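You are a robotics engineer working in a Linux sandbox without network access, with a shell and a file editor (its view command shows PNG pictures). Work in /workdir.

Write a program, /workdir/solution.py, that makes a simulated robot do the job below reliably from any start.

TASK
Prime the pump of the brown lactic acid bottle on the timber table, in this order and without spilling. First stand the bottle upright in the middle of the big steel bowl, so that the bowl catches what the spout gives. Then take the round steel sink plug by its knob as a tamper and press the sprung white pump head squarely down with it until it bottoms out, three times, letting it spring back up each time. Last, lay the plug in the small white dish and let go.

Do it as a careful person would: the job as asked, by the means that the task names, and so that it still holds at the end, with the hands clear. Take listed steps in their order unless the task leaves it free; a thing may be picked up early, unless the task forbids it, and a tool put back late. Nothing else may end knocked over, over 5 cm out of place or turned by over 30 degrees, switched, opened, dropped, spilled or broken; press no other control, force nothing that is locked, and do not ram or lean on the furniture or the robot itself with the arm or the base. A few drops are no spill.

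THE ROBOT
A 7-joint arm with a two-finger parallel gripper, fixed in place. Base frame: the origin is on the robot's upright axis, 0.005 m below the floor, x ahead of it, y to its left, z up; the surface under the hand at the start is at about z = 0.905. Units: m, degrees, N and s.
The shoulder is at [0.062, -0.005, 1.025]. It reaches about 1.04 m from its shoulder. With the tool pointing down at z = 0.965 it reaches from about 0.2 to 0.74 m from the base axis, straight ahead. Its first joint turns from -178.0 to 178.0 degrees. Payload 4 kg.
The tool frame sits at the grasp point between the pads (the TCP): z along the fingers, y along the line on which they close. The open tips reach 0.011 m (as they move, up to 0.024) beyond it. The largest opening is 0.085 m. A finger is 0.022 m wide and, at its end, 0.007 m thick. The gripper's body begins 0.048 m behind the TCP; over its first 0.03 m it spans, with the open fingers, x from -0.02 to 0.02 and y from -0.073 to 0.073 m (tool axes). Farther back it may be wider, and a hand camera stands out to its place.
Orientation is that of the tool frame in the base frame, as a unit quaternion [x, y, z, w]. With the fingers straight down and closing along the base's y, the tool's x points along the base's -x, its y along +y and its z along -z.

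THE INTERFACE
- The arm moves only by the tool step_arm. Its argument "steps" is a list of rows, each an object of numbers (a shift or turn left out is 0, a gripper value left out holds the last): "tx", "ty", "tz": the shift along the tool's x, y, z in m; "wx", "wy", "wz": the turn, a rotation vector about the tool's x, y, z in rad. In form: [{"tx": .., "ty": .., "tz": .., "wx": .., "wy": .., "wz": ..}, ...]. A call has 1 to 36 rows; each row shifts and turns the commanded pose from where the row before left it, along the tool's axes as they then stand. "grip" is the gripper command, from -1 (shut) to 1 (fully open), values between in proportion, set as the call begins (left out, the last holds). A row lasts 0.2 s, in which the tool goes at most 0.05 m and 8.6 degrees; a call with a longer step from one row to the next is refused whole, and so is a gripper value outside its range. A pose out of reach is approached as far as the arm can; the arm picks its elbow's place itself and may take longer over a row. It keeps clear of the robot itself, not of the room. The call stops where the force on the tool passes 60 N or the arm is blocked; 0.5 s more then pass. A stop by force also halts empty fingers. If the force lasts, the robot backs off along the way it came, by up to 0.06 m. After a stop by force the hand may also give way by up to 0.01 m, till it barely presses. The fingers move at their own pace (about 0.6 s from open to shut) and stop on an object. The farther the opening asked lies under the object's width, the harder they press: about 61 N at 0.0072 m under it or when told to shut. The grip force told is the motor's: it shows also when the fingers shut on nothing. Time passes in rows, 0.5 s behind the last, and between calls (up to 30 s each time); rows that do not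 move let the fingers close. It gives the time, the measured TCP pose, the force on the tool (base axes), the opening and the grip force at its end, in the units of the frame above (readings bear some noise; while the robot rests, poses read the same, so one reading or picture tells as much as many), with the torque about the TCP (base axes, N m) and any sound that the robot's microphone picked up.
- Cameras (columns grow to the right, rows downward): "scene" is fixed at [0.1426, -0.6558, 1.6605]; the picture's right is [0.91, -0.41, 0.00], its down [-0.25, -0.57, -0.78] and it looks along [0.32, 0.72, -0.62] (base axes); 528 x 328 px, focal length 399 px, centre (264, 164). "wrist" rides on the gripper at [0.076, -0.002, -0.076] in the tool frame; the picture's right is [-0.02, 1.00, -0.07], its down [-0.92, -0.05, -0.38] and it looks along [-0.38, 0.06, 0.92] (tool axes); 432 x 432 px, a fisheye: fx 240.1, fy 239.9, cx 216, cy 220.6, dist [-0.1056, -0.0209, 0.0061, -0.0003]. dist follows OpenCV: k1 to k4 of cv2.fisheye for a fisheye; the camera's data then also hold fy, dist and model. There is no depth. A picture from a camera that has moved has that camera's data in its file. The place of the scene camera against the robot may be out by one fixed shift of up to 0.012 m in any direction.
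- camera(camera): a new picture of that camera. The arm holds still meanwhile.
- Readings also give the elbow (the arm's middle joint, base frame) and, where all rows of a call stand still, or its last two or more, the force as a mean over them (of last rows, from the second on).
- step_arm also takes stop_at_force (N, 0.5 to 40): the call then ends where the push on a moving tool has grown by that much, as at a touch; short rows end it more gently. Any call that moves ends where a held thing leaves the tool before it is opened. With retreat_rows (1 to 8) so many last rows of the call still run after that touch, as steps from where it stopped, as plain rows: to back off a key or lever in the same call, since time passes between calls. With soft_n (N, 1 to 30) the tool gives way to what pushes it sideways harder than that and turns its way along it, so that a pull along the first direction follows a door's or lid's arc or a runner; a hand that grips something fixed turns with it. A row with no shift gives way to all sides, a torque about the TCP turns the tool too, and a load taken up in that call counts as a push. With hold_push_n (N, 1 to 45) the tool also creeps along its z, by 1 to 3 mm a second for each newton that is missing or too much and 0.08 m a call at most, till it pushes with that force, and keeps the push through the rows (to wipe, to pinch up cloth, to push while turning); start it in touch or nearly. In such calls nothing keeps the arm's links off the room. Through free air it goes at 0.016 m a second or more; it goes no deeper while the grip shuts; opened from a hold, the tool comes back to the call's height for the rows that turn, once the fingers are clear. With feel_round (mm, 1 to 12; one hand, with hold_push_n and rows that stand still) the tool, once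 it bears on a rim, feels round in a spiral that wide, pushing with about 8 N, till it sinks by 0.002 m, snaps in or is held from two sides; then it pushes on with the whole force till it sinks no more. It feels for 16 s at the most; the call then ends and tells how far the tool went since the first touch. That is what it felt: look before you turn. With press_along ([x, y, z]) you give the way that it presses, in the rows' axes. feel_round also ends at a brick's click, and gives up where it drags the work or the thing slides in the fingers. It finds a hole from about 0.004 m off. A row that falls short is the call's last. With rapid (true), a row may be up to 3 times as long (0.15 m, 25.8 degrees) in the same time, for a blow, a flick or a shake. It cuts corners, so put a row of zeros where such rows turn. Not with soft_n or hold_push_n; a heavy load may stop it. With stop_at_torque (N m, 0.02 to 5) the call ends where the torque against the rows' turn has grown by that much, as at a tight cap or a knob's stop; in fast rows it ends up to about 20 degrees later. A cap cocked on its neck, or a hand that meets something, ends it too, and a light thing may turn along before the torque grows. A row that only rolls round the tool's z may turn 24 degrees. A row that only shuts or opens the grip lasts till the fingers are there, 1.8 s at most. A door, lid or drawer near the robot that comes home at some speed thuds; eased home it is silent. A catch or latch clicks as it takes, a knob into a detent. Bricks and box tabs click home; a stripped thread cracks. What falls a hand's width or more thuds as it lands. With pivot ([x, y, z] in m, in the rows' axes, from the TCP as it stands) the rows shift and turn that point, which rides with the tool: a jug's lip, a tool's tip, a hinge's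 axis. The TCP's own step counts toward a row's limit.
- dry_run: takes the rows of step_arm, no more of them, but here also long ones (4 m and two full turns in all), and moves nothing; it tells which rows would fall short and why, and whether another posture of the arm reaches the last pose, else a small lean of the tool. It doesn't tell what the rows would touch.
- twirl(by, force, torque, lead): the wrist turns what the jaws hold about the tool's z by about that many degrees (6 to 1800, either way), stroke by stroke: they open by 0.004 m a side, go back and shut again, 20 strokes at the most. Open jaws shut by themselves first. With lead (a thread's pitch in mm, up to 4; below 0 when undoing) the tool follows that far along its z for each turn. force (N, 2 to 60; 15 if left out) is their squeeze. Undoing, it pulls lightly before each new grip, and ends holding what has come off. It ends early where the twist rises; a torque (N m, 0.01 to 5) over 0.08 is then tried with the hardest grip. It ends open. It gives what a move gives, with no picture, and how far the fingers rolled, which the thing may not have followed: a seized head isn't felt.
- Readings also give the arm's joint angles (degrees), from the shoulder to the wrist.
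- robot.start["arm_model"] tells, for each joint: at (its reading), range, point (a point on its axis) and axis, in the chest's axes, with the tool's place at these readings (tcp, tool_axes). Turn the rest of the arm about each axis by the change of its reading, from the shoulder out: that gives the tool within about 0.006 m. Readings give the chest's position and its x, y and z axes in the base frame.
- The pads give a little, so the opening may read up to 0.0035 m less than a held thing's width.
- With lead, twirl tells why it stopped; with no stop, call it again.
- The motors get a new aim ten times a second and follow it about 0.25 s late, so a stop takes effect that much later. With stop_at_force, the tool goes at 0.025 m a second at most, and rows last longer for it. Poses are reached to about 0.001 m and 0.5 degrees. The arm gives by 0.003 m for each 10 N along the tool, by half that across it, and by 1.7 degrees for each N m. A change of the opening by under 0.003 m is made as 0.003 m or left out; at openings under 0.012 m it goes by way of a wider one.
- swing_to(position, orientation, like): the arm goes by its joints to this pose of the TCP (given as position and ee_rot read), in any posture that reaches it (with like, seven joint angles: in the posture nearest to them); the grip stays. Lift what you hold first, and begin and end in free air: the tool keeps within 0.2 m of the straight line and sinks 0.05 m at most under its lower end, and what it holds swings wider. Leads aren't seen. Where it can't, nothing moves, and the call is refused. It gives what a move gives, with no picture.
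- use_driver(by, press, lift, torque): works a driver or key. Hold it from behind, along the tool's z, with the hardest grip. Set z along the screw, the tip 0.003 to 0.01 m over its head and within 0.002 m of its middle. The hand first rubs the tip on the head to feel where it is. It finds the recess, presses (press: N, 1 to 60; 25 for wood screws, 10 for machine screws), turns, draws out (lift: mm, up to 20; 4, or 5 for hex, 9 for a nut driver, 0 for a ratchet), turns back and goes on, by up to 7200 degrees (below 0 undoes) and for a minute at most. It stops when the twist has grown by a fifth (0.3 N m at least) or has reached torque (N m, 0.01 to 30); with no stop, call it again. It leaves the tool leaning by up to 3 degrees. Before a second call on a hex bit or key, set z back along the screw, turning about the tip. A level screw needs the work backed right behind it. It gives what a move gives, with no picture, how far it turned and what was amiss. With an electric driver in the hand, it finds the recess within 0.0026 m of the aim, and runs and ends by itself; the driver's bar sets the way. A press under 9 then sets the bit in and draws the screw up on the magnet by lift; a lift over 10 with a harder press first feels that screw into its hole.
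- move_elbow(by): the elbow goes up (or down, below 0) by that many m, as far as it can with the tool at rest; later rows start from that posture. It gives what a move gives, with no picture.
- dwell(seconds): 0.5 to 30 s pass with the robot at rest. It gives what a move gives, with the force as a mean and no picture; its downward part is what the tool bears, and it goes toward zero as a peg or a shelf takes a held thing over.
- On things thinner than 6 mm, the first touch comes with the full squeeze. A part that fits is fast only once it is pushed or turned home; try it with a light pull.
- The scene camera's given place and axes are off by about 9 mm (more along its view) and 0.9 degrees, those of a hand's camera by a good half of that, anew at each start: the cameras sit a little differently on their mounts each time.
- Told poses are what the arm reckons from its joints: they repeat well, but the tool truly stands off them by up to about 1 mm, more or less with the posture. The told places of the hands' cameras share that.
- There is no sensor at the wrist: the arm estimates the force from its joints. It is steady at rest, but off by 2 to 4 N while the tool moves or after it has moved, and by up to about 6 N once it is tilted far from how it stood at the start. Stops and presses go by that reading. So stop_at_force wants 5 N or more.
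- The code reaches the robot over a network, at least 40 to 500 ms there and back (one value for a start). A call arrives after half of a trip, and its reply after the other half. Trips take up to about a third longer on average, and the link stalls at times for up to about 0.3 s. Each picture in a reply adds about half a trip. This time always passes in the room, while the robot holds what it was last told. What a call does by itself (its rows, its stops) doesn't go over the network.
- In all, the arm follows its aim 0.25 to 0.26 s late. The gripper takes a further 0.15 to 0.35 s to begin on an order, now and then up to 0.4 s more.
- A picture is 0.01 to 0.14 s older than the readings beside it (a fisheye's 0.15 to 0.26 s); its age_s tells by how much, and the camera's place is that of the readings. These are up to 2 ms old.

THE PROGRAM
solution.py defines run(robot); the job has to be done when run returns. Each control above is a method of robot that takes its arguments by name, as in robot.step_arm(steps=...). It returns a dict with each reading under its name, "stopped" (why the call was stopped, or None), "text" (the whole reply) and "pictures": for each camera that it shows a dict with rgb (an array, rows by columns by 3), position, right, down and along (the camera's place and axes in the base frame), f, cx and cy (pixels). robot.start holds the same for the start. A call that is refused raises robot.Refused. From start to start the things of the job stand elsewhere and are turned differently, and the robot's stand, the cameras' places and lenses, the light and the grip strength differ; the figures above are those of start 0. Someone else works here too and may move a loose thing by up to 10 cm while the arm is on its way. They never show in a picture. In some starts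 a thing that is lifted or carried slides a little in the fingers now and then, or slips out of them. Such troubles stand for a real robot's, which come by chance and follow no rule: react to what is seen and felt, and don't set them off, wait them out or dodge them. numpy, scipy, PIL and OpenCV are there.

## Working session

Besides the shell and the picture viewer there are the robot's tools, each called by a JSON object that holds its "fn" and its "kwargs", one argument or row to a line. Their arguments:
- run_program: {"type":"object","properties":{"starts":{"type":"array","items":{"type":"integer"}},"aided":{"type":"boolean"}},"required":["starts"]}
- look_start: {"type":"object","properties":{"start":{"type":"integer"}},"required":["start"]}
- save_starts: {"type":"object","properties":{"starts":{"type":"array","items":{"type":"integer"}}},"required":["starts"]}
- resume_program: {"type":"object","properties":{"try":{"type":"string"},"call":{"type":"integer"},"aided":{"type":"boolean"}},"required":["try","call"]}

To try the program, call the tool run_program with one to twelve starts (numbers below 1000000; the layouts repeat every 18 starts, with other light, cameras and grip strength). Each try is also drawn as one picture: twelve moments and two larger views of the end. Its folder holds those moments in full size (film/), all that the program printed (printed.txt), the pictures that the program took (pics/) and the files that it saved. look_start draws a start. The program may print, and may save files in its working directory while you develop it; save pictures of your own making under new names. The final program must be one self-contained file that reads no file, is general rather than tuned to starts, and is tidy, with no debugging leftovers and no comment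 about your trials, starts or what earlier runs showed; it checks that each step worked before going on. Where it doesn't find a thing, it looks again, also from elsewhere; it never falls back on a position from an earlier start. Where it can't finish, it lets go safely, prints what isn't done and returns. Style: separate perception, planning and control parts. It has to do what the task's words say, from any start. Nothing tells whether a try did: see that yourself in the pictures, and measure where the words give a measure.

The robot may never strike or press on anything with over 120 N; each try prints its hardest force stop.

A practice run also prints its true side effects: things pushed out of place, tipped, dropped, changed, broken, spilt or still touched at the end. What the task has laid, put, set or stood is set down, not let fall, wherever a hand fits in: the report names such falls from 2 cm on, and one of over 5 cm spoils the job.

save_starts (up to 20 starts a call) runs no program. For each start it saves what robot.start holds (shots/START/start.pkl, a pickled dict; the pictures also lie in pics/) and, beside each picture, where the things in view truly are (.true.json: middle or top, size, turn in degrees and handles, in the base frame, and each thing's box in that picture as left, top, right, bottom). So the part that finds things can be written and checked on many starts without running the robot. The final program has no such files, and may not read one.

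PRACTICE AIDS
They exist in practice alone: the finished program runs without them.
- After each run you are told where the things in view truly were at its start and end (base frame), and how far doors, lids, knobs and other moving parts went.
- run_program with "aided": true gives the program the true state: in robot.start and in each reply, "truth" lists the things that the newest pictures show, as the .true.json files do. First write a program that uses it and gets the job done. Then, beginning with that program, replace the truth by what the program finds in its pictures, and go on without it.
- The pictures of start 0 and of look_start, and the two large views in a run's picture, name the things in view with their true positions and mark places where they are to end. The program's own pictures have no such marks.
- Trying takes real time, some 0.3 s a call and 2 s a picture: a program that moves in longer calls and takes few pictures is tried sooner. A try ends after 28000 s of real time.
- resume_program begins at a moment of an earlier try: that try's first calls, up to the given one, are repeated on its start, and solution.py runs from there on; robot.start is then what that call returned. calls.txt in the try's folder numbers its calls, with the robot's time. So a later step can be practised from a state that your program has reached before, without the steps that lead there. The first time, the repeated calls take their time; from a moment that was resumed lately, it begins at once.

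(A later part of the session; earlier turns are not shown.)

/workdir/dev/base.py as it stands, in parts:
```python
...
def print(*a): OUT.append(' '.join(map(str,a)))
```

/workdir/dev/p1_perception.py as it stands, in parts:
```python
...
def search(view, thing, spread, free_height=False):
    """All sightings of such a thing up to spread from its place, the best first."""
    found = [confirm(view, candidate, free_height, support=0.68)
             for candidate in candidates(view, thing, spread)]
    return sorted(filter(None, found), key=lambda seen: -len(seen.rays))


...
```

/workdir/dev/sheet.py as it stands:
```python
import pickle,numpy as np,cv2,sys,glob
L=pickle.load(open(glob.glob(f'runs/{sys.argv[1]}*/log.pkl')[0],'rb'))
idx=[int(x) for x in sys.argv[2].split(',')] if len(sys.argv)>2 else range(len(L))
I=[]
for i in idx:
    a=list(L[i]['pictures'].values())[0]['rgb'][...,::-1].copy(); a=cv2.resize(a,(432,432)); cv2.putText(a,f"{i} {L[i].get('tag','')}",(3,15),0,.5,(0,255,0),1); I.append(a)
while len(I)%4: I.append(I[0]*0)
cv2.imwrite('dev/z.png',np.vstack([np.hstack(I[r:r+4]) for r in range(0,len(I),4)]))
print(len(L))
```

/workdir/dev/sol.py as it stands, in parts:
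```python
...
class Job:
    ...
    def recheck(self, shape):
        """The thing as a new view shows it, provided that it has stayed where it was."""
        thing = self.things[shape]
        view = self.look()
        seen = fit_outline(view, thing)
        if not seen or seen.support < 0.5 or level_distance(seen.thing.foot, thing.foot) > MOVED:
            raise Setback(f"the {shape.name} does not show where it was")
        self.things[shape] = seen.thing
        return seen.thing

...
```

```bash
cd /workdir/dev; sed -i 's/seen.support < 0.5 or level_distance/seen.support < 0.4 or level_distance/' p2_rest.py; cat > build.sh <<'E'
cd /workdir/dev; cat p1_perception.py p2_rest.py > sol.py
if [ "$1" = final ]; then cp sol.py ../solution.py; else cat sol.py p3_debug.py > ../solution.py; fi
python3 -c "import sol"; awk 'length>100{print FILENAME": "FNR}' sol.py
E
sh build.sh; export OMP_NUM_THREADS=1;  for a in hw hcb; do echo $a; AUG=$a python3 ev6.py '00[89]' | grep -v '^[a-z]' | python3 -c "
import sys,re
for l in sys.stdin:
    w=l.split(); bad=[x for x in w[2:] if not x.startswith(('off','body')) and (not re.search(r'\d',x) or float(re.search(r'-?\d\.\d+',x).group())<(.12 if x.startswith('hd') else .6))]
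    print(w[0][9:],w[1],*bad,end=' | ')
print()"; done
```

```text
sol.py: 275
sol.py: 317
sol.py: 324
sol.py: 1005
sol.py: 1058
hw
36 2424 | 37 4434 | 41 3443 | 38 3423 | 39 3434 | 40 3443 | 42 3443 lplu0.00 | 43 3434 | 44 2444 | 45 3443 | 46 3434 | 47 3444 rplu0.59 | 48 3424 rplu0.59 | 49 242!4 lplu0.00 | 50 3432 | 
hcb
36 1424 | 37 1414 | 41 3443 | 38 3423 | 39 3334 | 40 3443 | 42 3443 lplu0.00 | 43 3434 | 44 2434 | 45 3443 | 46 3434 | 47 3434 rplu0.59 | 48 3424 rplu0.59 | 49 242!4 lplu0.00 | 50 3432 | 
```

{"fn": "run_program", "kwargs": {
  "starts": [51,52,53,54,55,56,57,58,59,60,61,62]
}}

```text
start 51: the program ran to its end; ended at 277 s after 176 calls; force stops 0; side effects: none; picture: runs/010_start51/film.png
truly, at the start (base frame, m): lactic acid bottle middle [0.496, -0.178, 0.952], turned -86.0 degrees; kitchen bowl top [0.597, 0.033, 0.896], turned 103.0 degrees; plug middle [0.631, 0.229, 0.906], turned 170.0 degrees; acid pump middle [0.481, -0.179, 1.037], slid to -0.0 (shut 0.0, open 0.013); weighing dish middle [0.38, 0.421, 0.904], turned 128.0 degrees; acid pump collar middle [0.496, -0.178, 0.958], turned -86.0 degrees; mixing bowl middle [0.597, 0.033, 0.938], turned 103.0 degrees
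truly, at the end (base frame, m): lactic acid bottle middle [0.599, 0.034, 0.956], turned -85.0 degrees; plug middle [0.381, 0.422, 0.926], turned -130.0 degrees; acid pump middle [0.584, 0.033, 1.041], slid to -0.0 (shut 0.0, open 0.013); weighing dish middle [0.381, 0.422, 0.904], turned 128.0 degrees; acid pump collar middle [0.599, 0.034, 0.962], turned -85.0 degrees; mixing bowl middle [0.598, 0.033, 0.938], turned 103.0 degrees; calibration key middle [0.626, 0.341, 0.918], slid to -0.0 (shut 0.0, open 0.002); pH meter middle [0.609, 0.343, 0.904], turned 173.0 degrees
truly, parts that move: acid pump slides from 0 (shut) to 13 (open) mm: -0 at the start, -0 to 13 on the way, -0 at the end; calibration key slides from 0 (shut) to 2 (open) mm: -0 at the start, -0 to -0 on the way, -0 at the end; pH meter switch slides from 0 (shut) to 8 (open) mm: 0 at the start, 0 to 0 on the way, 0 at the end
Done: the bottle stands in the bowl, its pump is primed and the plug is in the dish.

start 52: the program ran to its end; ended at 251 s after 175 calls; force stops 0; side effects: none; picture: runs/010_start52/film.png
truly, at the start (base frame, m): lactic acid bottle middle [0.472, -0.293, 0.96], turned -102.0 degrees; kitchen bowl top [0.666, -0.129, 0.905], turned -179.0 degrees; plug middle [0.399, 0.174, 0.914], turned -128.0 degrees; acid pump middle [0.458, -0.29, 1.046], slid to -0.0 (shut 0.0, open 0.013); weighing dish middle [0.544, 0.195, 0.913], turned -30.0 degrees; acid pump collar middle [0.472, -0.293, 0.967], turned -102.0 degrees; mixing bowl middle [0.666, -0.129, 0.946], turned -179.0 degrees
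truly, at the end (base frame, m): lactic acid bottle middle [0.665, -0.128, 0.964], turned -91.0 degrees; plug middle [0.544, 0.195, 0.934], turned -160.0 degrees; acid pump middle [0.65, -0.127, 1.05], slid to -0.0 (shut 0.0, open 0.013); weighing dish middle [0.544, 0.196, 0.913], turned -30.0 degrees; acid pump collar middle [0.665, -0.128, 0.971], turned -91.0 degrees; mixing bowl middle [0.666, -0.129, 0.946], turned -179.0 degrees; calibration key middle [0.731, 0.144, 0.926], slid to -0.0 (shut 0.0, open 0.002); pH meter middle [0.716, 0.135, 0.913], turned -150.0 degrees; pH meter switch middle [0.754, 0.162, 0.927], slid to 0.0 (shut 0.0, open 0.008); beer goblet middle [0.715, -0.439, 0.975], turned 178.0 degrees; beer goblet middle [0.599, -0.479, 0.975], turned -178.0 degrees; coaster middle [0.715, -0.439, 0.902], turned 171.0 degrees
truly, parts that move: acid pump slides from 0 (shut) to 13 (open) mm: -0 at the start, -0 to 13 on the way, -0 at the end; calibration key slides from 0 (shut) to 2 (open) mm: -0 at the start, -0 to -0 on the way, -0 at the end; pH meter switch slides from 0 (shut) to 8 (open) mm: 0 at the start, 0 to 0 on the way, 0 at the end
Done: the bottle stands in the bowl, its pump is primed and the plug is in the dish.

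start 53: the program ran to its end; ended at 266 s after 160 calls; force stops 0; side effects: none; picture: runs/010_start53/film.png
truly, at the start (base frame, m): lactic acid bottle middle [0.482, -0.147, 0.955], turned -91.0 degrees; kitchen bowl top [0.402, 0.024, 0.9], turned 104.0 degrees; plug middle [0.565, 0.244, 0.909], turned 176.0 degrees; acid pump middle [0.467, -0.147, 1.041], slid to -0.0 (shut 0.0, open 0.013); weighing dish middle [0.404, 0.408, 0.908], turned 94.0 degrees; acid pump collar middle [0.482, -0.147, 0.962], turned -91.0 degrees; mixing bowl middle [0.402, 0.024, 0.941], turned 104.0 degrees; beer goblet middle [0.6, -0.312, 0.971], turned -162.0 degrees
truly, at the end (base frame, m): lactic acid bottle middle [0.403, 0.025, 0.959], turned -80.0 degrees; plug middle [0.405, 0.41, 0.928], turned 152.0 degrees; acid pump middle [0.388, 0.022, 1.045], slid to -0.0 (shut 0.0, open 0.013); weighing dish middle [0.405, 0.41, 0.908], turned 93.0 degrees; acid pump collar middle [0.403, 0.025, 0.966], turned -80.0 degrees; mixing bowl middle [0.402, 0.024, 0.941], turned 104.0 degrees
truly, parts that move: acid pump slides from 0 (shut) to 13 (open) mm: -0 at the start, -0 to 13 on the way, -0 at the end; calibration key slides from 0 (shut) to 2 (open) mm: -0 at the start, -0 to -0 on the way, -0 at the end; pH meter switch slides from 0 (shut) to 8 (open) mm: 0 at the start, 0 to 0 on the way, 0 at the end; kitchen scale tare button slides from 0 (shut) to 2 (open) mm: -0 at the start, -0 to -0 on the way, -0 at the end
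Done: the bottle stands in the bowl, its pump is primed and the plug is in the dish.

start 54: the program ran to its end; ended at 276 s after 159 calls; force stops 0; side effects: none; picture: runs/010_start54/film.png
truly, at the start (base frame, m): lactic acid bottle middle [0.442, -0.272, 0.964], turned -95.0 degrees; kitchen bowl top [0.613, -0.048, 0.909], turned -148.0 degrees; plug middle [0.323, 0.153, 0.918], turned 89.0 degrees; acid pump middle [0.427, -0.271, 1.05], slid to -0.0 (shut 0.0, open 0.013); weighing dish middle [0.61, 0.467, 0.917], turned -13.0 degrees; acid pump collar middle [0.442, -0.272, 0.971], turned -95.0 degrees
truly, at the end (base frame, m): lactic acid bottle middle [0.613, -0.048, 0.968], turned -85.0 degrees; plug middle [0.61, 0.467, 0.936], turned 78.0 degrees; acid pump middle [0.598, -0.049, 1.054], slid to -0.0 (shut 0.0, open 0.013); weighing dish middle [0.61, 0.467, 0.917], turned -12.0 degrees; acid pump collar middle [0.613, -0.048, 0.975], turned -85.0 degrees; mixing bowl middle [0.613, -0.048, 0.95], turned -148.0 degrees; calibration key middle [0.706, 0.198, 0.93], slid to -0.0 (shut 0.0, open 0.002); pH meter middle [0.688, 0.198, 0.917], turned -180.0 degrees; beer goblet middle [0.68, -0.38, 0.98], turned -150.0 degrees; rinse beaker middle [0.649, 0.302, 0.953], turned -119.0 degrees; coaster middle [0.68, -0.38, 0.906], turned -157.0 degrees
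truly, parts that move: acid pump slides from 0 (shut) to 13 (open) mm: -0 at the start, -0 to 13 on the way, -0 at the end; calibration key slides from 0 (shut) to 2 (open) mm: -0 at the start, -0 to -0 on the way, -0 at the end; pH meter switch slides from 0 (shut) to 8 (open) mm: 0 at the start, 0 to 0 on the way, 0 at the end; kitchen scale tare button slides from 0 (shut) to 2 (open) mm: -0 at the start, -0 to -0 on the way, -0 at the end
Done: the bottle stands in the bowl, its pump is primed and the plug is in the dish.

start 55: the program ran to its end; ended at 753 s after 420 calls; force stops 0; side effects: none; picture: runs/010_start55/film.png
truly, at the start (base frame, m): lactic acid bottle middle [0.543, -0.171, 0.955], turned -89.0 degrees; kitchen bowl top [0.734, 0.012, 0.9], turned -180.0 degrees; plug middle [0.401, 0.202, 0.909], turned -66.0 degrees; acid pump middle [0.528, -0.172, 1.041], slid to -0.0 (shut 0.0, open 0.013); weighing dish middle [0.434, 0.481, 0.908], turned 71.0 degrees; acid pump collar middle [0.543, -0.171, 0.962], turned -89.0 degrees
truly, at the end (base frame, m): lactic acid bottle middle [0.748, 0.017, 0.959], turned -80.0 degrees; plug middle [0.401, 0.201, 0.909], turned -66.0 degrees; acid pump middle [0.733, 0.014, 1.045], slid to -0.0 (shut 0.0, open 0.013); weighing dish middle [0.434, 0.481, 0.908], turned 71.0 degrees; rinse beaker middle [0.611, 0.443, 0.944], turned -146.0 degrees; calibration key middle [0.686, 0.335, 0.921], slid to -0.0 (shut 0.0, open 0.002); pH meter middle [0.671, 0.326, 0.908], turned -148.0 degrees; pH meter switch middle [0.707, 0.354, 0.922], slid to 0.0 (shut 0.0, open 0.008); acid pump collar middle [0.748, 0.017, 0.966], turned -80.0 degrees; mixing bowl middle [0.743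, 0.014, 0.941], turned -180.0 degrees
truly, parts that move: acid pump slides from 0 (shut) to 13 (open) mm: -0 at the start, -0 to 13 on the way, -0 at the end; calibration key slides from 0 (shut) to 2 (open) mm: -0 at the start, -0 to -0 on the way, -0 at the end; pH meter switch slides from 0 (shut) to 8 (open) mm: 0 at the start, 0 to 0 on the way, 0 at the end
Trying again: the pump head did not bottom out.
Trying again: the pump head did not bottom out.
Trying again: the pump head did not bottom out.
Trying again: the pump head did not bottom out.
Trying again: the pump head did not bottom out.
Trying again: the pump head did not bottom out.
Trying again: the pump head did not bottom out.
Trying again: the pump head did not bottom out.
Trying again: the pump head did not bottom out.
Trying again: the pump head did not bottom out.
Stopped: the pump head did not bottom out. Not done: 1 of the 3 pump strokes, laying the plug in the dish.

start 56: the program ran to its end; ended at 333 s after 167 calls; force stops 0; side effects: none; picture: runs/010_start56/film.png
truly, at the start (base frame, m): lactic acid bottle middle [0.542, -0.161, 0.965], turned -83.0 degrees; kitchen bowl top [0.676, 0.044, 0.909], turned 106.0 degrees; plug middle [0.359, 0.185, 0.919], turned 118.0 degrees; acid pump middle [0.527, -0.163, 1.05], slid to -0.0 (shut 0.0, open 0.013); weighing dish middle [0.404, 0.31, 0.917], turned 145.0 degrees; acid pump collar middle [0.542, -0.161, 0.971], turned -83.0 degrees
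truly, at the end (base frame, m): lactic acid bottle middle [0.676, 0.044, 0.969], turned -82.0 degrees; plug middle [0.404, 0.31, 0.938], turned 80.0 degrees; acid pump middle [0.661, 0.042, 1.054], slid to -0.0 (shut 0.0, open 0.013); weighing dish middle [0.404, 0.31, 0.917], turned 145.0 degrees; acid pump collar middle [0.676, 0.044, 0.975], turned -82.0 degrees; mixing bowl middle [0.677, 0.045, 0.951], turned 106.0 degrees; beer goblet middle [0.88, -0.176, 0.98], turned -163.0 degrees; calibration key middle [0.733, 0.356, 0.931], slid to -0.0 (shut 0.0, open 0.002); coaster middle [0.88, -0.176, 0.906], turned -170.0 degrees; pH meter middle [0.722, 0.342, 0.917], turned -128.0 degrees
truly, parts that move: acid pump slides from 0 (shut) to 13 (open) mm: -0 at the start, -0 to 13 on the way, -0 at the end; calibration key slides from 0 (shut) to 2 (open) mm: -0 at the start, -0 to -0 on the way, -0 at the end; pH meter switch slides from 0 (shut) to 8 (open) mm: 0 at the start, 0 to 0 on the way, 0 at the end
Done: the bottle stands in the bowl, its pump is primed and the plug is in the dish.

start 57: the program ran to its end; ended at 254 s after 160 calls; force stops 0; side effects: none; picture: runs/010_start57/film.png
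truly, at the start (base frame, m): lactic acid bottle middle [0.521, -0.202, 0.95], turned -91.0 degrees; kitchen bowl top [0.398, 0.098, 0.894], turned -93.0 degrees; plug middle [0.437, 0.278, 0.904], turned 16.0 degrees; acid pump middle [0.506, -0.202, 1.035], slid to -0.0 (shut 0.0, open 0.013); weighing dish middle [0.428, 0.382, 0.902], turned 14.0 degrees; mixing bowl middle [0.398, 0.098, 0.936], turned -93.0 degrees
truly, at the end (base frame, m): lactic acid bottle middle [0.399, 0.098, 0.954], turned -70.0 degrees; plug middle [0.428, 0.382, 0.924], turned -30.0 degrees; acid pump middle [0.385, 0.093, 1.039], slid to -0.0 (shut 0.0, open 0.013); weighing dish middle [0.428, 0.382, 0.902], turned 14.0 degrees; acid pump collar middle [0.399, 0.098, 0.96], turned -70.0 degrees; mixing bowl middle [0.398, 0.098, 0.936], turned -93.0 degrees
truly, parts that move: acid pump slides from 0 (shut) to 13 (open) mm: -0 at the start, -0 to 13 on the way, -0 at the end; calibration key slides from 0 (shut) to 2 (open) mm: -0 at the start, -0 to -0 on the way, -0 at the end; pH meter switch slides from 0 (shut) to 8 (open) mm: 0 at the start, 0 to 0 on the way, 0 at the end
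Done: the bottle stands in the bowl, its pump is primed and the plug is in the dish.

start 58: the program ran to its end; ended at 277 s after 162 calls; force stops 0; side effects: none; picture: runs/010_start58/film.png
truly, at the start (base frame, m): lactic acid bottle middle [0.494, -0.192, 0.959], turned -86.0 degrees; kitchen bowl top [0.679, -0.058, 0.903], turned -102.0 degrees; plug middle [0.542, 0.206, 0.913], turned 154.0 degrees; acid pump middle [0.479, -0.194, 1.045], slid to -0.0 (shut 0.0, open 0.013); weighing dish middle [0.41, 0.409, 0.911], turned 93.0 degrees; acid pump collar middle [0.494, -0.192, 0.965], turned -86.0 degrees; mixing bowl middle [0.679, -0.058, 0.945], turned -102.0 degrees
truly, at the end (base frame, m): lactic acid bottle middle [0.68, -0.059, 0.963], turned -85.0 degrees; plug middle [0.411, 0.41, 0.933], turned -164.0 degrees; acid pump middle [0.666, -0.06, 1.049], slid to -0.0 (shut 0.0, open 0.013); weighing dish middle [0.411, 0.41, 0.911], turned 93.0 degrees; acid pump collar middle [0.68, -0.059, 0.969], turned -85.0 degrees; mixing bowl middle [0.679, -0.058, 0.945], turned -102.0 degrees; beer goblet middle [0.78, -0.366, 0.974], turned -178.0 degrees; pH meter switch middle [0.684, 0.285, 0.926], slid to 0.0 (shut 0.0, open 0.008); calibration key middle [0.656, 0.289, 0.925], slid to -0.0 (shut 0.0, open 0.002); coaster middle [0.78, -0.366, 0.9], turned 175.0 degrees; pH meter middle [0.638, 0.294, 0.911], turned 164.0 degrees; beer goblet middle [0.647, -0.453, 0.974], turned 169.0 degrees
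truly, parts that move: acid pump slides from 0 (shut) to 13 (open) mm: -0 at the start, -0 to 13 on the way, -0 at the end; calibration key slides from 0 (shut) to 2 (open) mm: -0 at the start, -0 to -0 on the way, -0 at the end; pH meter switch slides from 0 (shut) to 8 (open) mm: 0 at the start, 0 to 0 on the way, 0 at the end; kitchen scale tare button slides from 0 (shut) to 2 (open) mm: -0 at the start, -0 to -0 on the way, -0 at the end
Done: the bottle stands in the bowl, its pump is primed and the plug is in the dish.

start 59: the program ran to its end; ended at 284 s after 164 calls; force stops 0; side effects: none; picture: runs/010_start59/film.png
truly, at the start (base frame, m): lactic acid bottle middle [0.472, -0.096, 0.966], turned -87.0 degrees; kitchen bowl top [0.437, 0.062, 0.911], turned -73.0 degrees; plug middle [0.5, 0.283, 0.92], turned -65.0 degrees; acid pump middle [0.457, -0.096, 1.052], slid to -0.0 (shut 0.0, open 0.013); weighing dish middle [0.406, 0.602, 0.919], turned -176.0 degrees
truly, at the end (base frame, m): lactic acid bottle middle [0.435, 0.06, 0.97], turned -76.0 degrees; plug middle [0.407, 0.603, 0.941], turned -103.0 degrees; acid pump middle [0.421, 0.057, 1.056], slid to -0.0 (shut 0.0, open 0.013); weighing dish middle [0.407, 0.603, 0.919], turned -176.0 degrees; acid pump collar middle [0.435, 0.06, 0.977], turned -76.0 degrees; mixing bowl middle [0.437, 0.062, 0.952], turned -73.0 degrees
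truly, parts that move: acid pump slides from 0 (shut) to 13 (open) mm: -0 at the start, -0 to 13 on the way, -0 at the end; calibration key slides from 0 (shut) to 2 (open) mm: -0 at the start, -0 to -0 on the way, -0 at the end; pH meter switch slides from 0 (shut) to 8 (open) mm: 0 at the start, 0 to 0 on the way, 0 at the end; kitchen scale tare button slides from 0 (shut) to 2 (open) mm: -0 at the start, -0 to -0 on the way, -0 at the end
Done: the bottle stands in the bowl, its pump is primed and the plug is in the dish.

start 60: the program ran to its end; ended at 291 s after 186 calls; force stops 0; side effects: none; picture: runs/010_start60/film.png
truly, at the start (base frame, m): lactic acid bottle middle [0.482, -0.165, 0.953], turned -83.0 degrees; kitchen bowl top [0.379, 0.08, 0.897], turned 90.0 degrees; plug middle [0.545, 0.214, 0.907], turned -144.0 degrees; acid pump middle [0.467, -0.166, 1.038], slid to -0.0 (shut 0.0, open 0.013); weighing dish middle [0.423, 0.434, 0.905], turned -84.0 degrees; mixing bowl middle [0.379, 0.08, 0.939], turned 90.0 degrees
truly, at the end (base frame, m): lactic acid bottle middle [0.381, 0.08, 0.957], turned -83.0 degrees; plug middle [0.423, 0.434, 0.926], turned -135.0 degrees; acid pump middle [0.366, 0.078, 1.042], slid to -0.0 (shut 0.0, open 0.013); weighing dish middle [0.423, 0.435, 0.905], turned -84.0 degrees; acid pump collar middle [0.381, 0.08, 0.963], turned -83.0 degrees; mixing bowl middle [0.379, 0.08, 0.939], turned 90.0 degrees
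truly, parts that move: acid pump slides from 0 (shut) to 13 (open) mm: -0 at the start, -0 to 13 on the way, -0 at the end; calibration key slides from 0 (shut) to 2 (open) mm: -0 at the start, -0 to -0 on the way, -0 at the end; pH meter switch slides from 0 (shut) to 8 (open) mm: 0 at the start, 0 to 0 on the way, 0 at the end; kitchen scale tare button slides from 0 (shut) to 2 (open) mm: -0 at the start, -0 to -0 on the way, -0 at the end
Trying again: the views of the table do not agree.
Done: the bottle stands in the bowl, its pump is primed and the plug is in the dish.

start 61: the program ran to its end; ended at 235 s after 161 calls; force stops 0; side effects: none; picture: runs/010_start61/film.png
truly, at the start (base frame, m): lactic acid bottle middle [0.503, -0.129, 0.967], turned -87.0 degrees; kitchen bowl top [0.639, 0.181, 0.911], turned 153.0 degrees; plug middle [0.368, 0.303, 0.921], turned -3.0 degrees; acid pump middle [0.488, -0.13, 1.052], slid to -0.0 (shut 0.0, open 0.013); weighing dish middle [0.423, 0.457, 0.919], turned 82.0 degrees; acid pump collar middle [0.503, -0.129, 0.973], turned -87.0 degrees; mixing bowl middle [0.639, 0.181, 0.953], turned 153.0 degrees
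truly, at the end (base frame, m): lactic acid bottle middle [0.64, 0.182, 0.971], turned -78.0 degrees; plug middle [0.422, 0.457, 0.941], turned 9.0 degrees; acid pump middle [0.625, 0.179, 1.056], slid to -0.0 (shut 0.0, open 0.013); weighing dish middle [0.422, 0.457, 0.919], turned 82.0 degrees; acid pump collar middle [0.64, 0.182, 0.977], turned -78.0 degrees; mixing bowl middle [0.639, 0.181, 0.953], turned 153.0 degrees; calibration key middle [0.645, 0.359, 0.933], slid to -0.0 (shut 0.0, open 0.002); pH meter middle [0.628, 0.353, 0.919], turned -160.0 degrees; rinse beaker middle [0.613, 0.478, 0.955], turned -83.0 degrees; water beaker middle [0.71, 0.525, 0.955], turned -108.0 degrees
truly, parts that move: acid pump slides from 0 (shut) to 13 (open) mm: -0 at the start, -0 to 13 on the way, -0 at the end; calibration key slides from 0 (shut) to 2 (open) mm: -0 at the start, -0 to -0 on the way, -0 at the end; pH meter switch slides from 0 (shut) to 8 (open) mm: 0 at the start, 0 to 0 on the way, 0 at the end; kitchen scale tare button slides from 0 (shut) to 2 (open) mm: -0 at the start, -0 to -0 on the way, -0 at the end
Done: the bottle stands in the bowl, its pump is primed and the plug is in the dish.

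start 62: the program ran to its end; ended at 242 s after 157 calls; force stops 0; side effects: none; picture: runs/010_start62/film.png
truly, at the start (base frame, m): lactic acid bottle middle [0.429, -0.216, 0.958], turned -98.0 degrees; kitchen bowl top [0.641, -0.073, 0.902], turned -16.0 degrees; plug middle [0.584, 0.148, 0.912], turned 2.0 degrees; acid pump middle [0.415, -0.215, 1.043], slid to -0.0 (shut 0.0, open 0.013); weighing dish middle [0.471, 0.527, 0.91], turned 55.0 degrees; acid pump collar middle [0.429, -0.216, 0.964], turned -98.0 degrees; mixing bowl middle [0.641, -0.073, 0.944], turned -16.0 degrees
truly, at the end (base frame, m): lactic acid bottle middle [0.641, -0.072, 0.962], turned -98.0 degrees; plug middle [0.464, 0.524, 0.931], turned -4.0 degrees; acid pump middle [0.627, -0.07, 1.047], slid to -0.0 (shut 0.0, open 0.013); weighing dish middle [0.464, 0.523, 0.91], turned 54.0 degrees; acid pump collar middle [0.641, -0.072, 0.968], turned -98.0 degrees; mixing bowl middle [0.641, -0.073, 0.944], turned -16.0 degrees; beer goblet middle [0.706, -0.304, 0.973], turned -145.0 degrees; coaster middle [0.706, -0.304, 0.899], turned -152.0 degrees; calibration key middle [0.692, 0.239, 0.924], slid to -0.0 (shut 0.0, open 0.002); pH meter middle [0.675, 0.237, 0.91], turned -171.0 degrees; beer goblet middle [0.61, -0.438, 0.973], turned -174.0 degrees
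truly, parts that move: acid pump slides from 0 (shut) to 13 (open) mm: -0 at the start, -0 to 13 on the way, -0 at the end; calibration key slides from 0 (shut) to 2 (open) mm: -0 at the start, -0 to -0 on the way, -0 at the end; pH meter switch slides from 0 (shut) to 8 (open) mm: 0 at the start, 0 to 0 on the way, 0 at the end; kitchen scale tare button slides from 0 (shut) to 2 (open) mm: -0 at the start, -0 to -0 on the way, -0 at the end
Done: the bottle stands in the bowl, its pump is primed and the plug is in the dish.
```

```bash
cd /workdir; grep -v '^dry' runs/010_start55/out.txt | grep 'prime_pump t\|PIC.*prime_pump/inspect\|prime_pump/pick t' | sed -e 's/ J\[[^]]*\]//' -e 's/step_ prime_pump //' -e 's/ plug\[.*load/ load/' -e 's/prime_pump.inspect_bottle.locate.look//' | head -75 | cut -c1-170; grep -v '^dry' runs/010_start62/out.txt | grep lay_plug | sed -e 's/ bottle\[.*dish/ dish/' -e 's/lay_plug.//' | cut -c1-220
```

```text
step_ prime_pump/pick t136.0 [0.3564, 0.179, 1.1741] q[0.95, 0.261, 0.168, -0.045] F[-0.47, 1.25, 1.25] o0.0449 g0.0  
step_ prime_pump/pick t155.2 [0.4003, 0.1967, 0.929] q[0.849, 0.498, 0.152, -0.089] F[-0.28, 1.82, 1.93] o0.0207 g64.4  
PIC 28 _for/look bottle[0.7355, 0.011, 0.8978] bowl[0.734, 0.0111, 0.8938] load[-8.4, -0.5, 32.8] slide -1.5
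t176.2 [0.7306, 0.0104, 1.0967] q[0.984, 0.003, 0.176, 0.0] F[0.37, 0.75, -0.6] o0.0207 g64.5  
t177.7 [0.7311, 0.0099, 1.0909] q[0.985, 0.007, 0.174, -0.005] F[0.55, 0.65, -0.23] o0.0207 g64.7  
t179.2 [0.7311, 0.0101, 1.0879] q[0.985, 0.008, 0.172, 0.0] F[-0.98, 1.49, 1.5] o0.0207 g64.7  
t180.8 [0.731, 0.0102, 1.0857] q[0.984, 0.008, 0.176, 0.0] F[0.1, 1.69, 6.51] o0.0207 g64.7  
t182.4 [0.7312, 0.0101, 1.0842] q[0.984, 0.007, 0.177, -0.002] F[-0.33, 0.99, 9.17] o0.0207 g64.9  
t183.9 [0.7311, 0.01, 1.0827] q[0.984, 0.008, 0.176, 0.0] F[-0.49, 2.09, 12.46] o0.0207 g64.5  
t185.5 [0.7315, 0.0099, 1.081] q[0.984, 0.004, 0.176, -0.002] F[-1.45, 1.61, 16.59] o0.0207 g64.3  
t187.1 [0.7316, 0.0097, 1.0803] q[0.985, 0.008, 0.175, 0.0] F[-1.19, 1.91, 19.02] o0.0207 g65.4  
t188.7 [0.7316, 0.0098, 1.0795] q[0.984, 0.007, 0.178, 0.0] F[-0.02, 1.43, 20.46] o0.0207 g65.0  
t190.3 [0.7316, 0.0097, 1.0786] q[0.984, 0.006, 0.177, -0.004] F[-1.32, 1.04, 23.39] o0.0207 g64.8  
t191.8 [0.7319, 0.0097, 1.0776] q[0.984, 0.007, 0.175, -0.002] F[1.32, 0.96, 25.62] o0.0207 g64.7  
t193.4 [0.7316, 0.0098, 1.077] q[0.984, 0.007, 0.176, -0.002] F[1.2, 1.28, 27.31] o0.0207 g64.6  
t195.0 [0.7318, 0.0099, 1.076] q[0.985, 0.007, 0.175, 0.0] F[0.64, -0.42, 28.91] o0.0207 g64.7  
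t196.6 [0.7314, 0.0101, 1.075] q[0.984, 0.007, 0.176, 0.0] F[1.48, 0.27, 31.47] o0.0207 g64.7  
t198.2 [0.7311, 0.0103, 1.0743] q[0.984, 0.007, 0.178, 0.0] F[0.67, -0.26, 34.26] o0.0207 g65.0  
t199.7 [0.7313, 0.0102, 1.0742] q[0.985, 0.007, 0.174, -0.001] F[0.15, 1.31, 37.48] o0.0207 g65.1  
t201.3 [0.7313, 0.0101, 1.0742] q[0.985, 0.006, 0.175, -0.002] F[-0.22, 1.58, 39.62] o0.0207 g64.8  
t203.3 [0.7317, 0.0099, 1.0834] q[0.984, 0.007, 0.178, -0.001] F[-1.26, 1.44, 40.52] o0.0207 g63.9 stopped in row 3: the arm was blocked; the command 
t205.5 [0.7317, 0.0099, 1.0902] q[0.986, 0.007, 0.168, 0.001] F[0.56, 1.22, 0.07] o0.0207 g64.4  
PIC 29 _for/look bottle[0.7344, 0.0106, 0.8978] bowl[0.7336, 0.0108, 0.8938] load[-8.4, -0.5, 32.8] slide -1.5
t218.4 [0.7321, 0.0099, 1.0953] q[0.985, 0.007, 0.174, -0.001] F[-0.55, 0.88, 0.36] o0.0207 g65.1  
t219.9 [0.7321, 0.0098, 1.0904] q[0.985, 0.007, 0.174, -0.001] F[0.3, 0.39, 1.22] o0.0207 g64.8  
t221.5 [0.7318, 0.0095, 1.0868] q[0.985, 0.007, 0.173, -0.004] F[-0.63, 1.17, 2.36] o0.0207 g64.4  
t223.0 [0.7318, 0.0095, 1.0846] q[0.984, 0.007, 0.176, -0.001] F[0.57, 1.04, 7.58] o0.0207 g64.4  
t224.6 [0.7318, 0.0096, 1.083] q[0.984, 0.007, 0.175, -0.001] F[-0.07, 1.05, 10.09] o0.0207 g65.1  
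t226.1 [0.7318, 0.0096, 1.0815] q[0.984, 0.007, 0.177, -0.001] F[-0.61, 1.0, 14.73] o0.0207 g64.7  
t227.7 [0.7322, 0.0098, 1.0808] q[0.985, 0.003, 0.174, -0.001] F[-1.89, -0.05, 15.66] o0.0207 g65.3  
t229.3 [0.7324, 0.0096, 1.08] q[0.985, 0.005, 0.175, -0.001] F[-2.47, 0.58, 18.25] o0.0207 g65.0  
t230.8 [0.7321, 0.01, 1.079] q[0.985, 0.006, 0.175, -0.001] F[-2.45, -0.01, 20.17] o0.0207 g64.8  
t232.4 [0.7321, 0.0096, 1.078] q[0.984, 0.008, 0.176, -0.002] F[-2.01, 1.06, 22.11] o0.0207 g64.4  
t234.0 [0.7323, 0.0097, 1.0774] q[0.985, 0.009, 0.175, -0.002] F[-2.18, 0.44, 24.07] o0.0207 g64.5  
t235.5 [0.7322, 0.0098, 1.0764] q[0.984, 0.009, 0.176, -0.002] F[-0.45, 0.71, 27.24] o0.0207 g64.9  
t237.1 [0.7323, 0.0095, 1.0754] q[0.984, 0.007, 0.176, -0.002] F[-1.73, 0.9, 28.9] o0.0207 g65.0  
t238.6 [0.7322, 0.0098, 1.0747] q[0.984, 0.005, 0.176, -0.001] F[-2.54, 0.45, 31.08] o0.0207 g64.7  
t240.2 [0.7323, 0.0098, 1.0739] q[0.984, 0.005, 0.176, -0.001] F[-2.03, 0.15, 33.79] o0.0207 g65.1  
t241.8 [0.7324, 0.0098, 1.0739] q[0.984, 0.005, 0.175, -0.001] F[-3.37, 0.27, 36.46] o0.0207 g64.8  
t243.3 [0.7324, 0.0098, 1.0739] q[0.984, 0.007, 0.176, -0.001] F[-1.52, 0.91, 38.58] o0.0207 g65.1  
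t244.9 [0.7325, 0.0099, 1.0739] q[0.984, 0.008, 0.175, -0.001] F[-2.36, 1.11, 40.41] o0.0207 g64.2  
t247.0 [0.7328, 0.01, 1.0834] q[0.984, 0.008, 0.18, -0.001] F[-2.75, 1.08, 42.59] o0.0207 g64.9 stopped in row 3: the arm was blocked; the command 
t249.2 [0.733, 0.0099, 1.0902] q[0.986, 0.008, 0.169, 0.001] F[0.2, 1.73, -0.1] o0.0207 g64.3  
PIC 30 _for/look bottle[0.7353, 0.0102, 0.8978] bowl[0.7344, 0.0104, 0.8938] load[-8.4, -0.5, 32.8] slide -1.5
t261.9 [0.7331, 0.0096, 1.0949] q[0.986, 0.007, 0.169, -0.003] F[0.09, 0.98, -0.64] o0.0207 g64.6  
t263.5 [0.7327, 0.0107, 1.0905] q[0.985, 0.007, 0.175, 0.0] F[1.08, 1.21, -0.17] o0.0207 g64.7  
t265.1 [0.7323, 0.0106, 1.0862] q[0.985, 0.007, 0.175, 0.0] F[1.09, 0.65, 2.52] o0.0207 g64.9  
t266.6 [0.7326, 0.0103, 1.0846] q[0.984, 0.007, 0.176, -0.004] F[0.56, 1.85, 6.67] o0.0207 g64.3  
t268.2 [0.7333, 0.0102, 1.0831] q[0.985, 0.006, 0.174, -0.001] F[-1.55, 2.16, 10.1] o0.0207 g64.9  
t269.7 [0.733, 0.0101, 1.0817] q[0.984, 0.004, 0.176, -0.001] F[-1.24, 2.28, 13.82] o0.0207 g64.3  
t271.3 [0.7331, 0.0101, 1.0798] q[0.984, 0.009, 0.178, -0.002] F[-1.58, 1.93, 18.23] o0.0207 g64.4  
t272.9 [0.7332, 0.0102, 1.0791] q[0.985, 0.01, 0.174, -0.002] F[-1.49, 1.99, 21.01] o0.0207 g65.1  
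t274.5 [0.7332, 0.0102, 1.0783] q[0.984, 0.007, 0.177, -0.001] F[0.03, 1.9, 21.58] o0.0207 g64.8  
t276.0 [0.7334, 0.0102, 1.0773] q[0.985, 0.004, 0.175, -0.001] F[-0.45, 1.94, 23.57] o0.0207 g65.3  
t277.6 [0.7334, 0.0102, 1.0766] q[0.985, 0.005, 0.175, -0.001] F[-1.1, 2.56, 25.55] o0.0207 g64.8  
t279.1 [0.7332, 0.0103, 1.0757] q[0.984, 0.008, 0.176, -0.001] F[-1.69, 3.74, 27.55] o0.0207 g64.1  
t280.7 [0.7335, 0.0102, 1.0748] q[0.984, 0.009, 0.176, -0.002] F[-1.11, 1.42, 31.08] o0.0207 g64.9  
t282.3 [0.7332, 0.0102, 1.0738] q[0.984, 0.009, 0.176, -0.002] F[-1.01, 1.45, 33.97] o0.0207 g64.6  
t283.9 [0.7333, 0.0102, 1.0738] q[0.984, 0.008, 0.176, -0.001] F[-2.27, 1.54, 36.46] o0.0207 g64.7  
t285.4 [0.7333, 0.0102, 1.0737] q[0.984, 0.007, 0.176, -0.001] F[-2.62, 1.54, 38.83] o0.0207 g65.4  
t287.0 [0.7333, 0.0102, 1.0737] q[0.984, 0.006, 0.175, -0.001] F[-1.24, 1.99, 40.35] o0.0207 g64.8  
t289.0 [0.7337, 0.0103, 1.0838] q[0.984, 0.006, 0.181, 0.0] F[-1.36, 2.03, 42.64] o0.0207 g64.8 stopped in row 3: the arm was blocked; the command 
t291.2 [0.7342, 0.0102, 1.0897] q[0.986, 0.005, 0.169, -0.002] F[-0.29, 0.69, -0.62] o0.0207 g64.5  
PIC 31 _for/look bottle[0.7363, 0.0107, 0.8978] bowl[0.7349, 0.0106, 0.8938] load[-8.4, -0.5, 32.8] slide -1.5
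t304.0 [0.735, 0.0103, 1.0952] q[0.985, 0.006, 0.173, -0.004] F[0.8, 1.44, 0.79] o0.0207 g64.4  
t305.6 [0.7338, 0.0106, 1.09] q[0.985, 0.009, 0.173, -0.001] F[-0.52, 1.61, 0.26] o0.0207 g64.8  
t307.1 [0.7342, 0.0092, 1.0862] q[0.985, 0.009, 0.174, -0.001] F[0.16, 0.52, 2.41] o0.0207 g64.8  
t308.7 [0.734, 0.0094, 1.0849] q[0.984, 0.004, 0.175, -0.001] F[1.53, 0.85, 6.62] o0.0207 g64.6  
t310.2 [0.7342, 0.0096, 1.0832] q[0.984, 0.004, 0.176, -0.001] F[-1.52, -0.17, 11.24] o0.0207 g64.7  
t311.8 [0.7343, 0.0095, 1.0816] q[0.984, 0.007, 0.176, 0.0] F[-2.35, -0.1, 14.86] o0.0207 g64.6  
t313.4 [0.7345, 0.0096, 1.0809] q[0.985, 0.008, 0.175, -0.001] F[-2.59, -0.34, 16.05] o0.0207 g65.0  
t314.9 [0.7346, 0.0096, 1.08] q[0.984, 0.008, 0.175, -0.001] F[-0.82, -0.14, 17.88] o0.0207 g64.4  
t316.5 [0.7343, 0.0097, 1.0789] q[0.984, 0.007, 0.176, -0.001] F[-0.22, -1.43, 20.63] o0.0207 g64.7  
t318.0 [0.7343, 0.0096, 1.0783] q[0.984, 0.007, 0.177, -0.001] F[-0.14, -1.37, 21.88] o0.0207 g65.2  
t319.6 [0.7344, 0.0095, 1.0771] q[0.984, 0.007, 0.175, 0.0] F[-1.01, -1.69, 24.24] o0.0207 g64.1  
step_ set_down_in/locate/look_for/travel/go t212.9 [0.4977, 0.4312, 1.1264] q[0.91, 0.377, 0.161, -0.067] F[-0.36, -0.9, -0.08] o0.0199 g91.7 J[27, 31, -34, 58, 21, 76, -11]  
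PIC 35 set_down_in/locate/look_for/look dish[0.4708, 0.5271, 0.8976] load[-7.4, -0.0, 32.0] slide -1.6
step_ set_down_in/go t215.8 [0.4678, 0.5252, 1.0759] q[0.946, 0.275, 0.167, -0.05] F[-1.21, -1.21, -0.78] o0.0199 g91.6 J[45, 39, -26, 52, 27, 75, -34]  
step_ set_down_in/creep t219.8 [0.4677, 0.5255, 1.0051] q[0.946, 0.275, 0.168, -0.049] F[0.58, -0.33, -0.63] o0.0199 g91.9 J[44, 40, -25, 63, 28, 64, -38]  
PIC 36 set_down_in/recheck/look dish[0.4712, 0.5274, 0.8976] load[-7.4, -0.0, 32.0] slide -1.6
step_ set_down_in/creep t222.7 [0.467, 0.5249, 0.9683] q[0.946, 0.275, 0.168, -0.049] F[1.03, -1.5, -0.55] o0.0199 g91.9 J[44, 41, -24, 68, 29, 58, -40]  
PIC 37 set_down_in/recheck/look dish[0.4705, 0.5268, 0.8976] load[-7.4, -0.0, 32.0] slide -1.6
step_ set_down_in t224.8 [0.4648, 0.5241, 0.9654] q[0.946, 0.275, 0.167, -0.05] F[1.32, -1.02, 0.5] o0.0199 g91.9 J[44, 41, -24, 68, 29, 58, -40]  
step_ set_down_in t226.3 [0.4651, 0.5246, 0.9655] q[0.946, 0.275, 0.168, -0.049] F[0.6, -1.1, -0.3] o0.0199 g91.5 J[44, 41, -24, 68, 29, 58, -40] stopped in row 4: the force on the tool changed by 
step_ set_down_in t227.9 [0.4648, 0.5246, 0.9656] q[0.946, 0.275, 0.166, -0.05] F[0.5, -0.7, 0.0] o0.0199 g91.7 J[44, 41, -24, 68, 29, 58, -40] stopped in row 5: the force on the tool changed by 
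step_ set_down_in/let_go t230.7 [0.4646, 0.5236, 0.9645] q[0.946, 0.275, 0.166, -0.05] F[0.53, -0.76, -0.15] o0.0452 g0.2 J[44, 41, -24, 68, 29, 57, -40]  
step_ set_down_in/let_go t232.9 [0.4642, 0.5241, 1.0249] q[0.946, 0.275, 0.166, -0.05] F[0.39, -0.85, 0.43] o0.0456 g0.0 J[44, 39, -24, 61, 27, 66, -36]  
step_ go t234.7 [0.464, 0.5241, 1.0461] q[0.946, 0.275, 0.166, -0.05] F[0.41, -0.87, -0.26] o0.0456 g0.0 J[45, 39, -24, 58, 26, 70, -35]  
PIC 38 look dish[0.4679, 0.526, 0.8976]
step_ inspect_bottle/locate/look_for/travel/rise t237.2 [0.4644, 0.5242, 1.117] q[0.946, 0.275, 0.166, -0.05] F[1.36, -2.18, 0.46] o0.0452 g0.0 J[47, 39, -24, 44, 25, 82, -31]  
step_ inspect_bottle/locate/look_for/travel/go t241.8 [0.5914, -0.0687, 1.1797] q[0.983, -0.055, 0.175, 0.012] F[0.38, -0.14, 0.75] o0.0456 g0.1 J[-14, 17, -9, 66, 3, 78, -1]  
PIC 39 inspect_bottle/locate/look_for/look dish[0.4679, 0.526, 0.8976]
```

```bash
cd /workdir; grep -m1 -A1 'blocked' runs/010_start55/calls.txt | cut -c1-600; grep -v '^dry' runs/010_start62/out.txt | grep 'prime_pump' | grep -v PIC | sed -e 's/ q\[[^]]*\]//' -e 's/ J\[[^]]*\]//' -e 's/step_ prime_pump[^ ]* //' | awk '{print $1,$4,$7,$8}' | tr -d ']' | paste - - - - -; python3 dev/sheet.py 010_start62 27,28,30,32,34,35,36,37
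```

```text
t106.2 1.1767 -0.25 o0.0699	t108.4 1.1768 -0.16 o0.0452	t110.6 1.1173 0.82 o0.0452	t112.8 1.0222 0.23 o0.0452	t115.9 0.9818 1.56 o0.0452
t118.1 0.9568 0.8 o0.0452	t120.4 0.9315 0.71 o0.0452	t122.6 0.9318 0.56 o0.0207	t124.7 0.9614 -1.02 o0.0207	t127.3 1.0475 -0.77 o0.0207
t129.7 1.1256 -2.46 o0.0207	t133.3 1.1259 -0.54 o0.0207	t136.0 1.1225 -0.82 o0.0207	t137.8 1.1036 0.07 o0.0207	t139.0 1.0987 0.14 o0.0207
t140.3 1.0935 -0.04 o0.0207	t141.5 1.0899 0.98 o0.0207	t142.7 1.0866 3.94 o0.0207	t144.0 1.0836 6.72 o0.0207	t145.2 1.082 7.76 o0.0207
t146.4 1.0804 9.47 o0.0207	t147.7 1.0785 10.93 o0.0207	t148.9 1.0782 14.28 o0.0207	t150.1 1.0782 18.18 o0.0207	t153.1 1.1041 -2.09 o0.0207
t155.0 1.1249 -0.87 o0.0207	t157.5 1.1255 -0.42 o0.0203	t160.4 1.1216 -0.42 o0.0203	t162.3 1.1043 -0.04 o0.0203	t163.5 1.0993 0.2 o0.0203
t164.7 1.0938 0.3 o0.0203	t166.0 1.09 2.21 o0.0203	t167.2 1.0864 4.81 o0.0203	t168.4 1.0843 7.64 o0.0203	t169.7 1.0806 9.65 o0.0203
t170.9 1.0791 10.86 o0.0203	t172.1 1.0783 12.89 o0.0203	t173.3 1.0782 16.75 o0.0203	t174.6 1.0782 19.78 o0.0203	t175.8 1.0782 23.9 o0.0203
t179.0 1.104 -1.36 o0.0203	t180.9 1.1253 -1.13 o0.0203	t183.4 1.1251 -0.91 o0.0199	t186.3 1.122 -0.25 o0.0199	t188.2 1.1032 -0.23 o0.0199
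t189.4 1.0988 -0.25 o0.0199	t190.6 1.0944 0.7 o0.0199	t191.9 1.0912 3.33 o0.0199	t193.1 1.088 5.65 o0.0199	t194.3 1.0852 8.88 o0.0199
t195.6 1.0825 11.27 o0.0199	t196.8 1.0818 14.39 o0.0199	t198.0 1.0817 18.27 o0.0199	t199.2 1.0817 22.06 o0.0199	t202.1 1.1039 -1.09 o0.0199
t203.9 1.1253 0.02 o0.0199	t206.5 1.125 -0.78 o0.0199			
40
```

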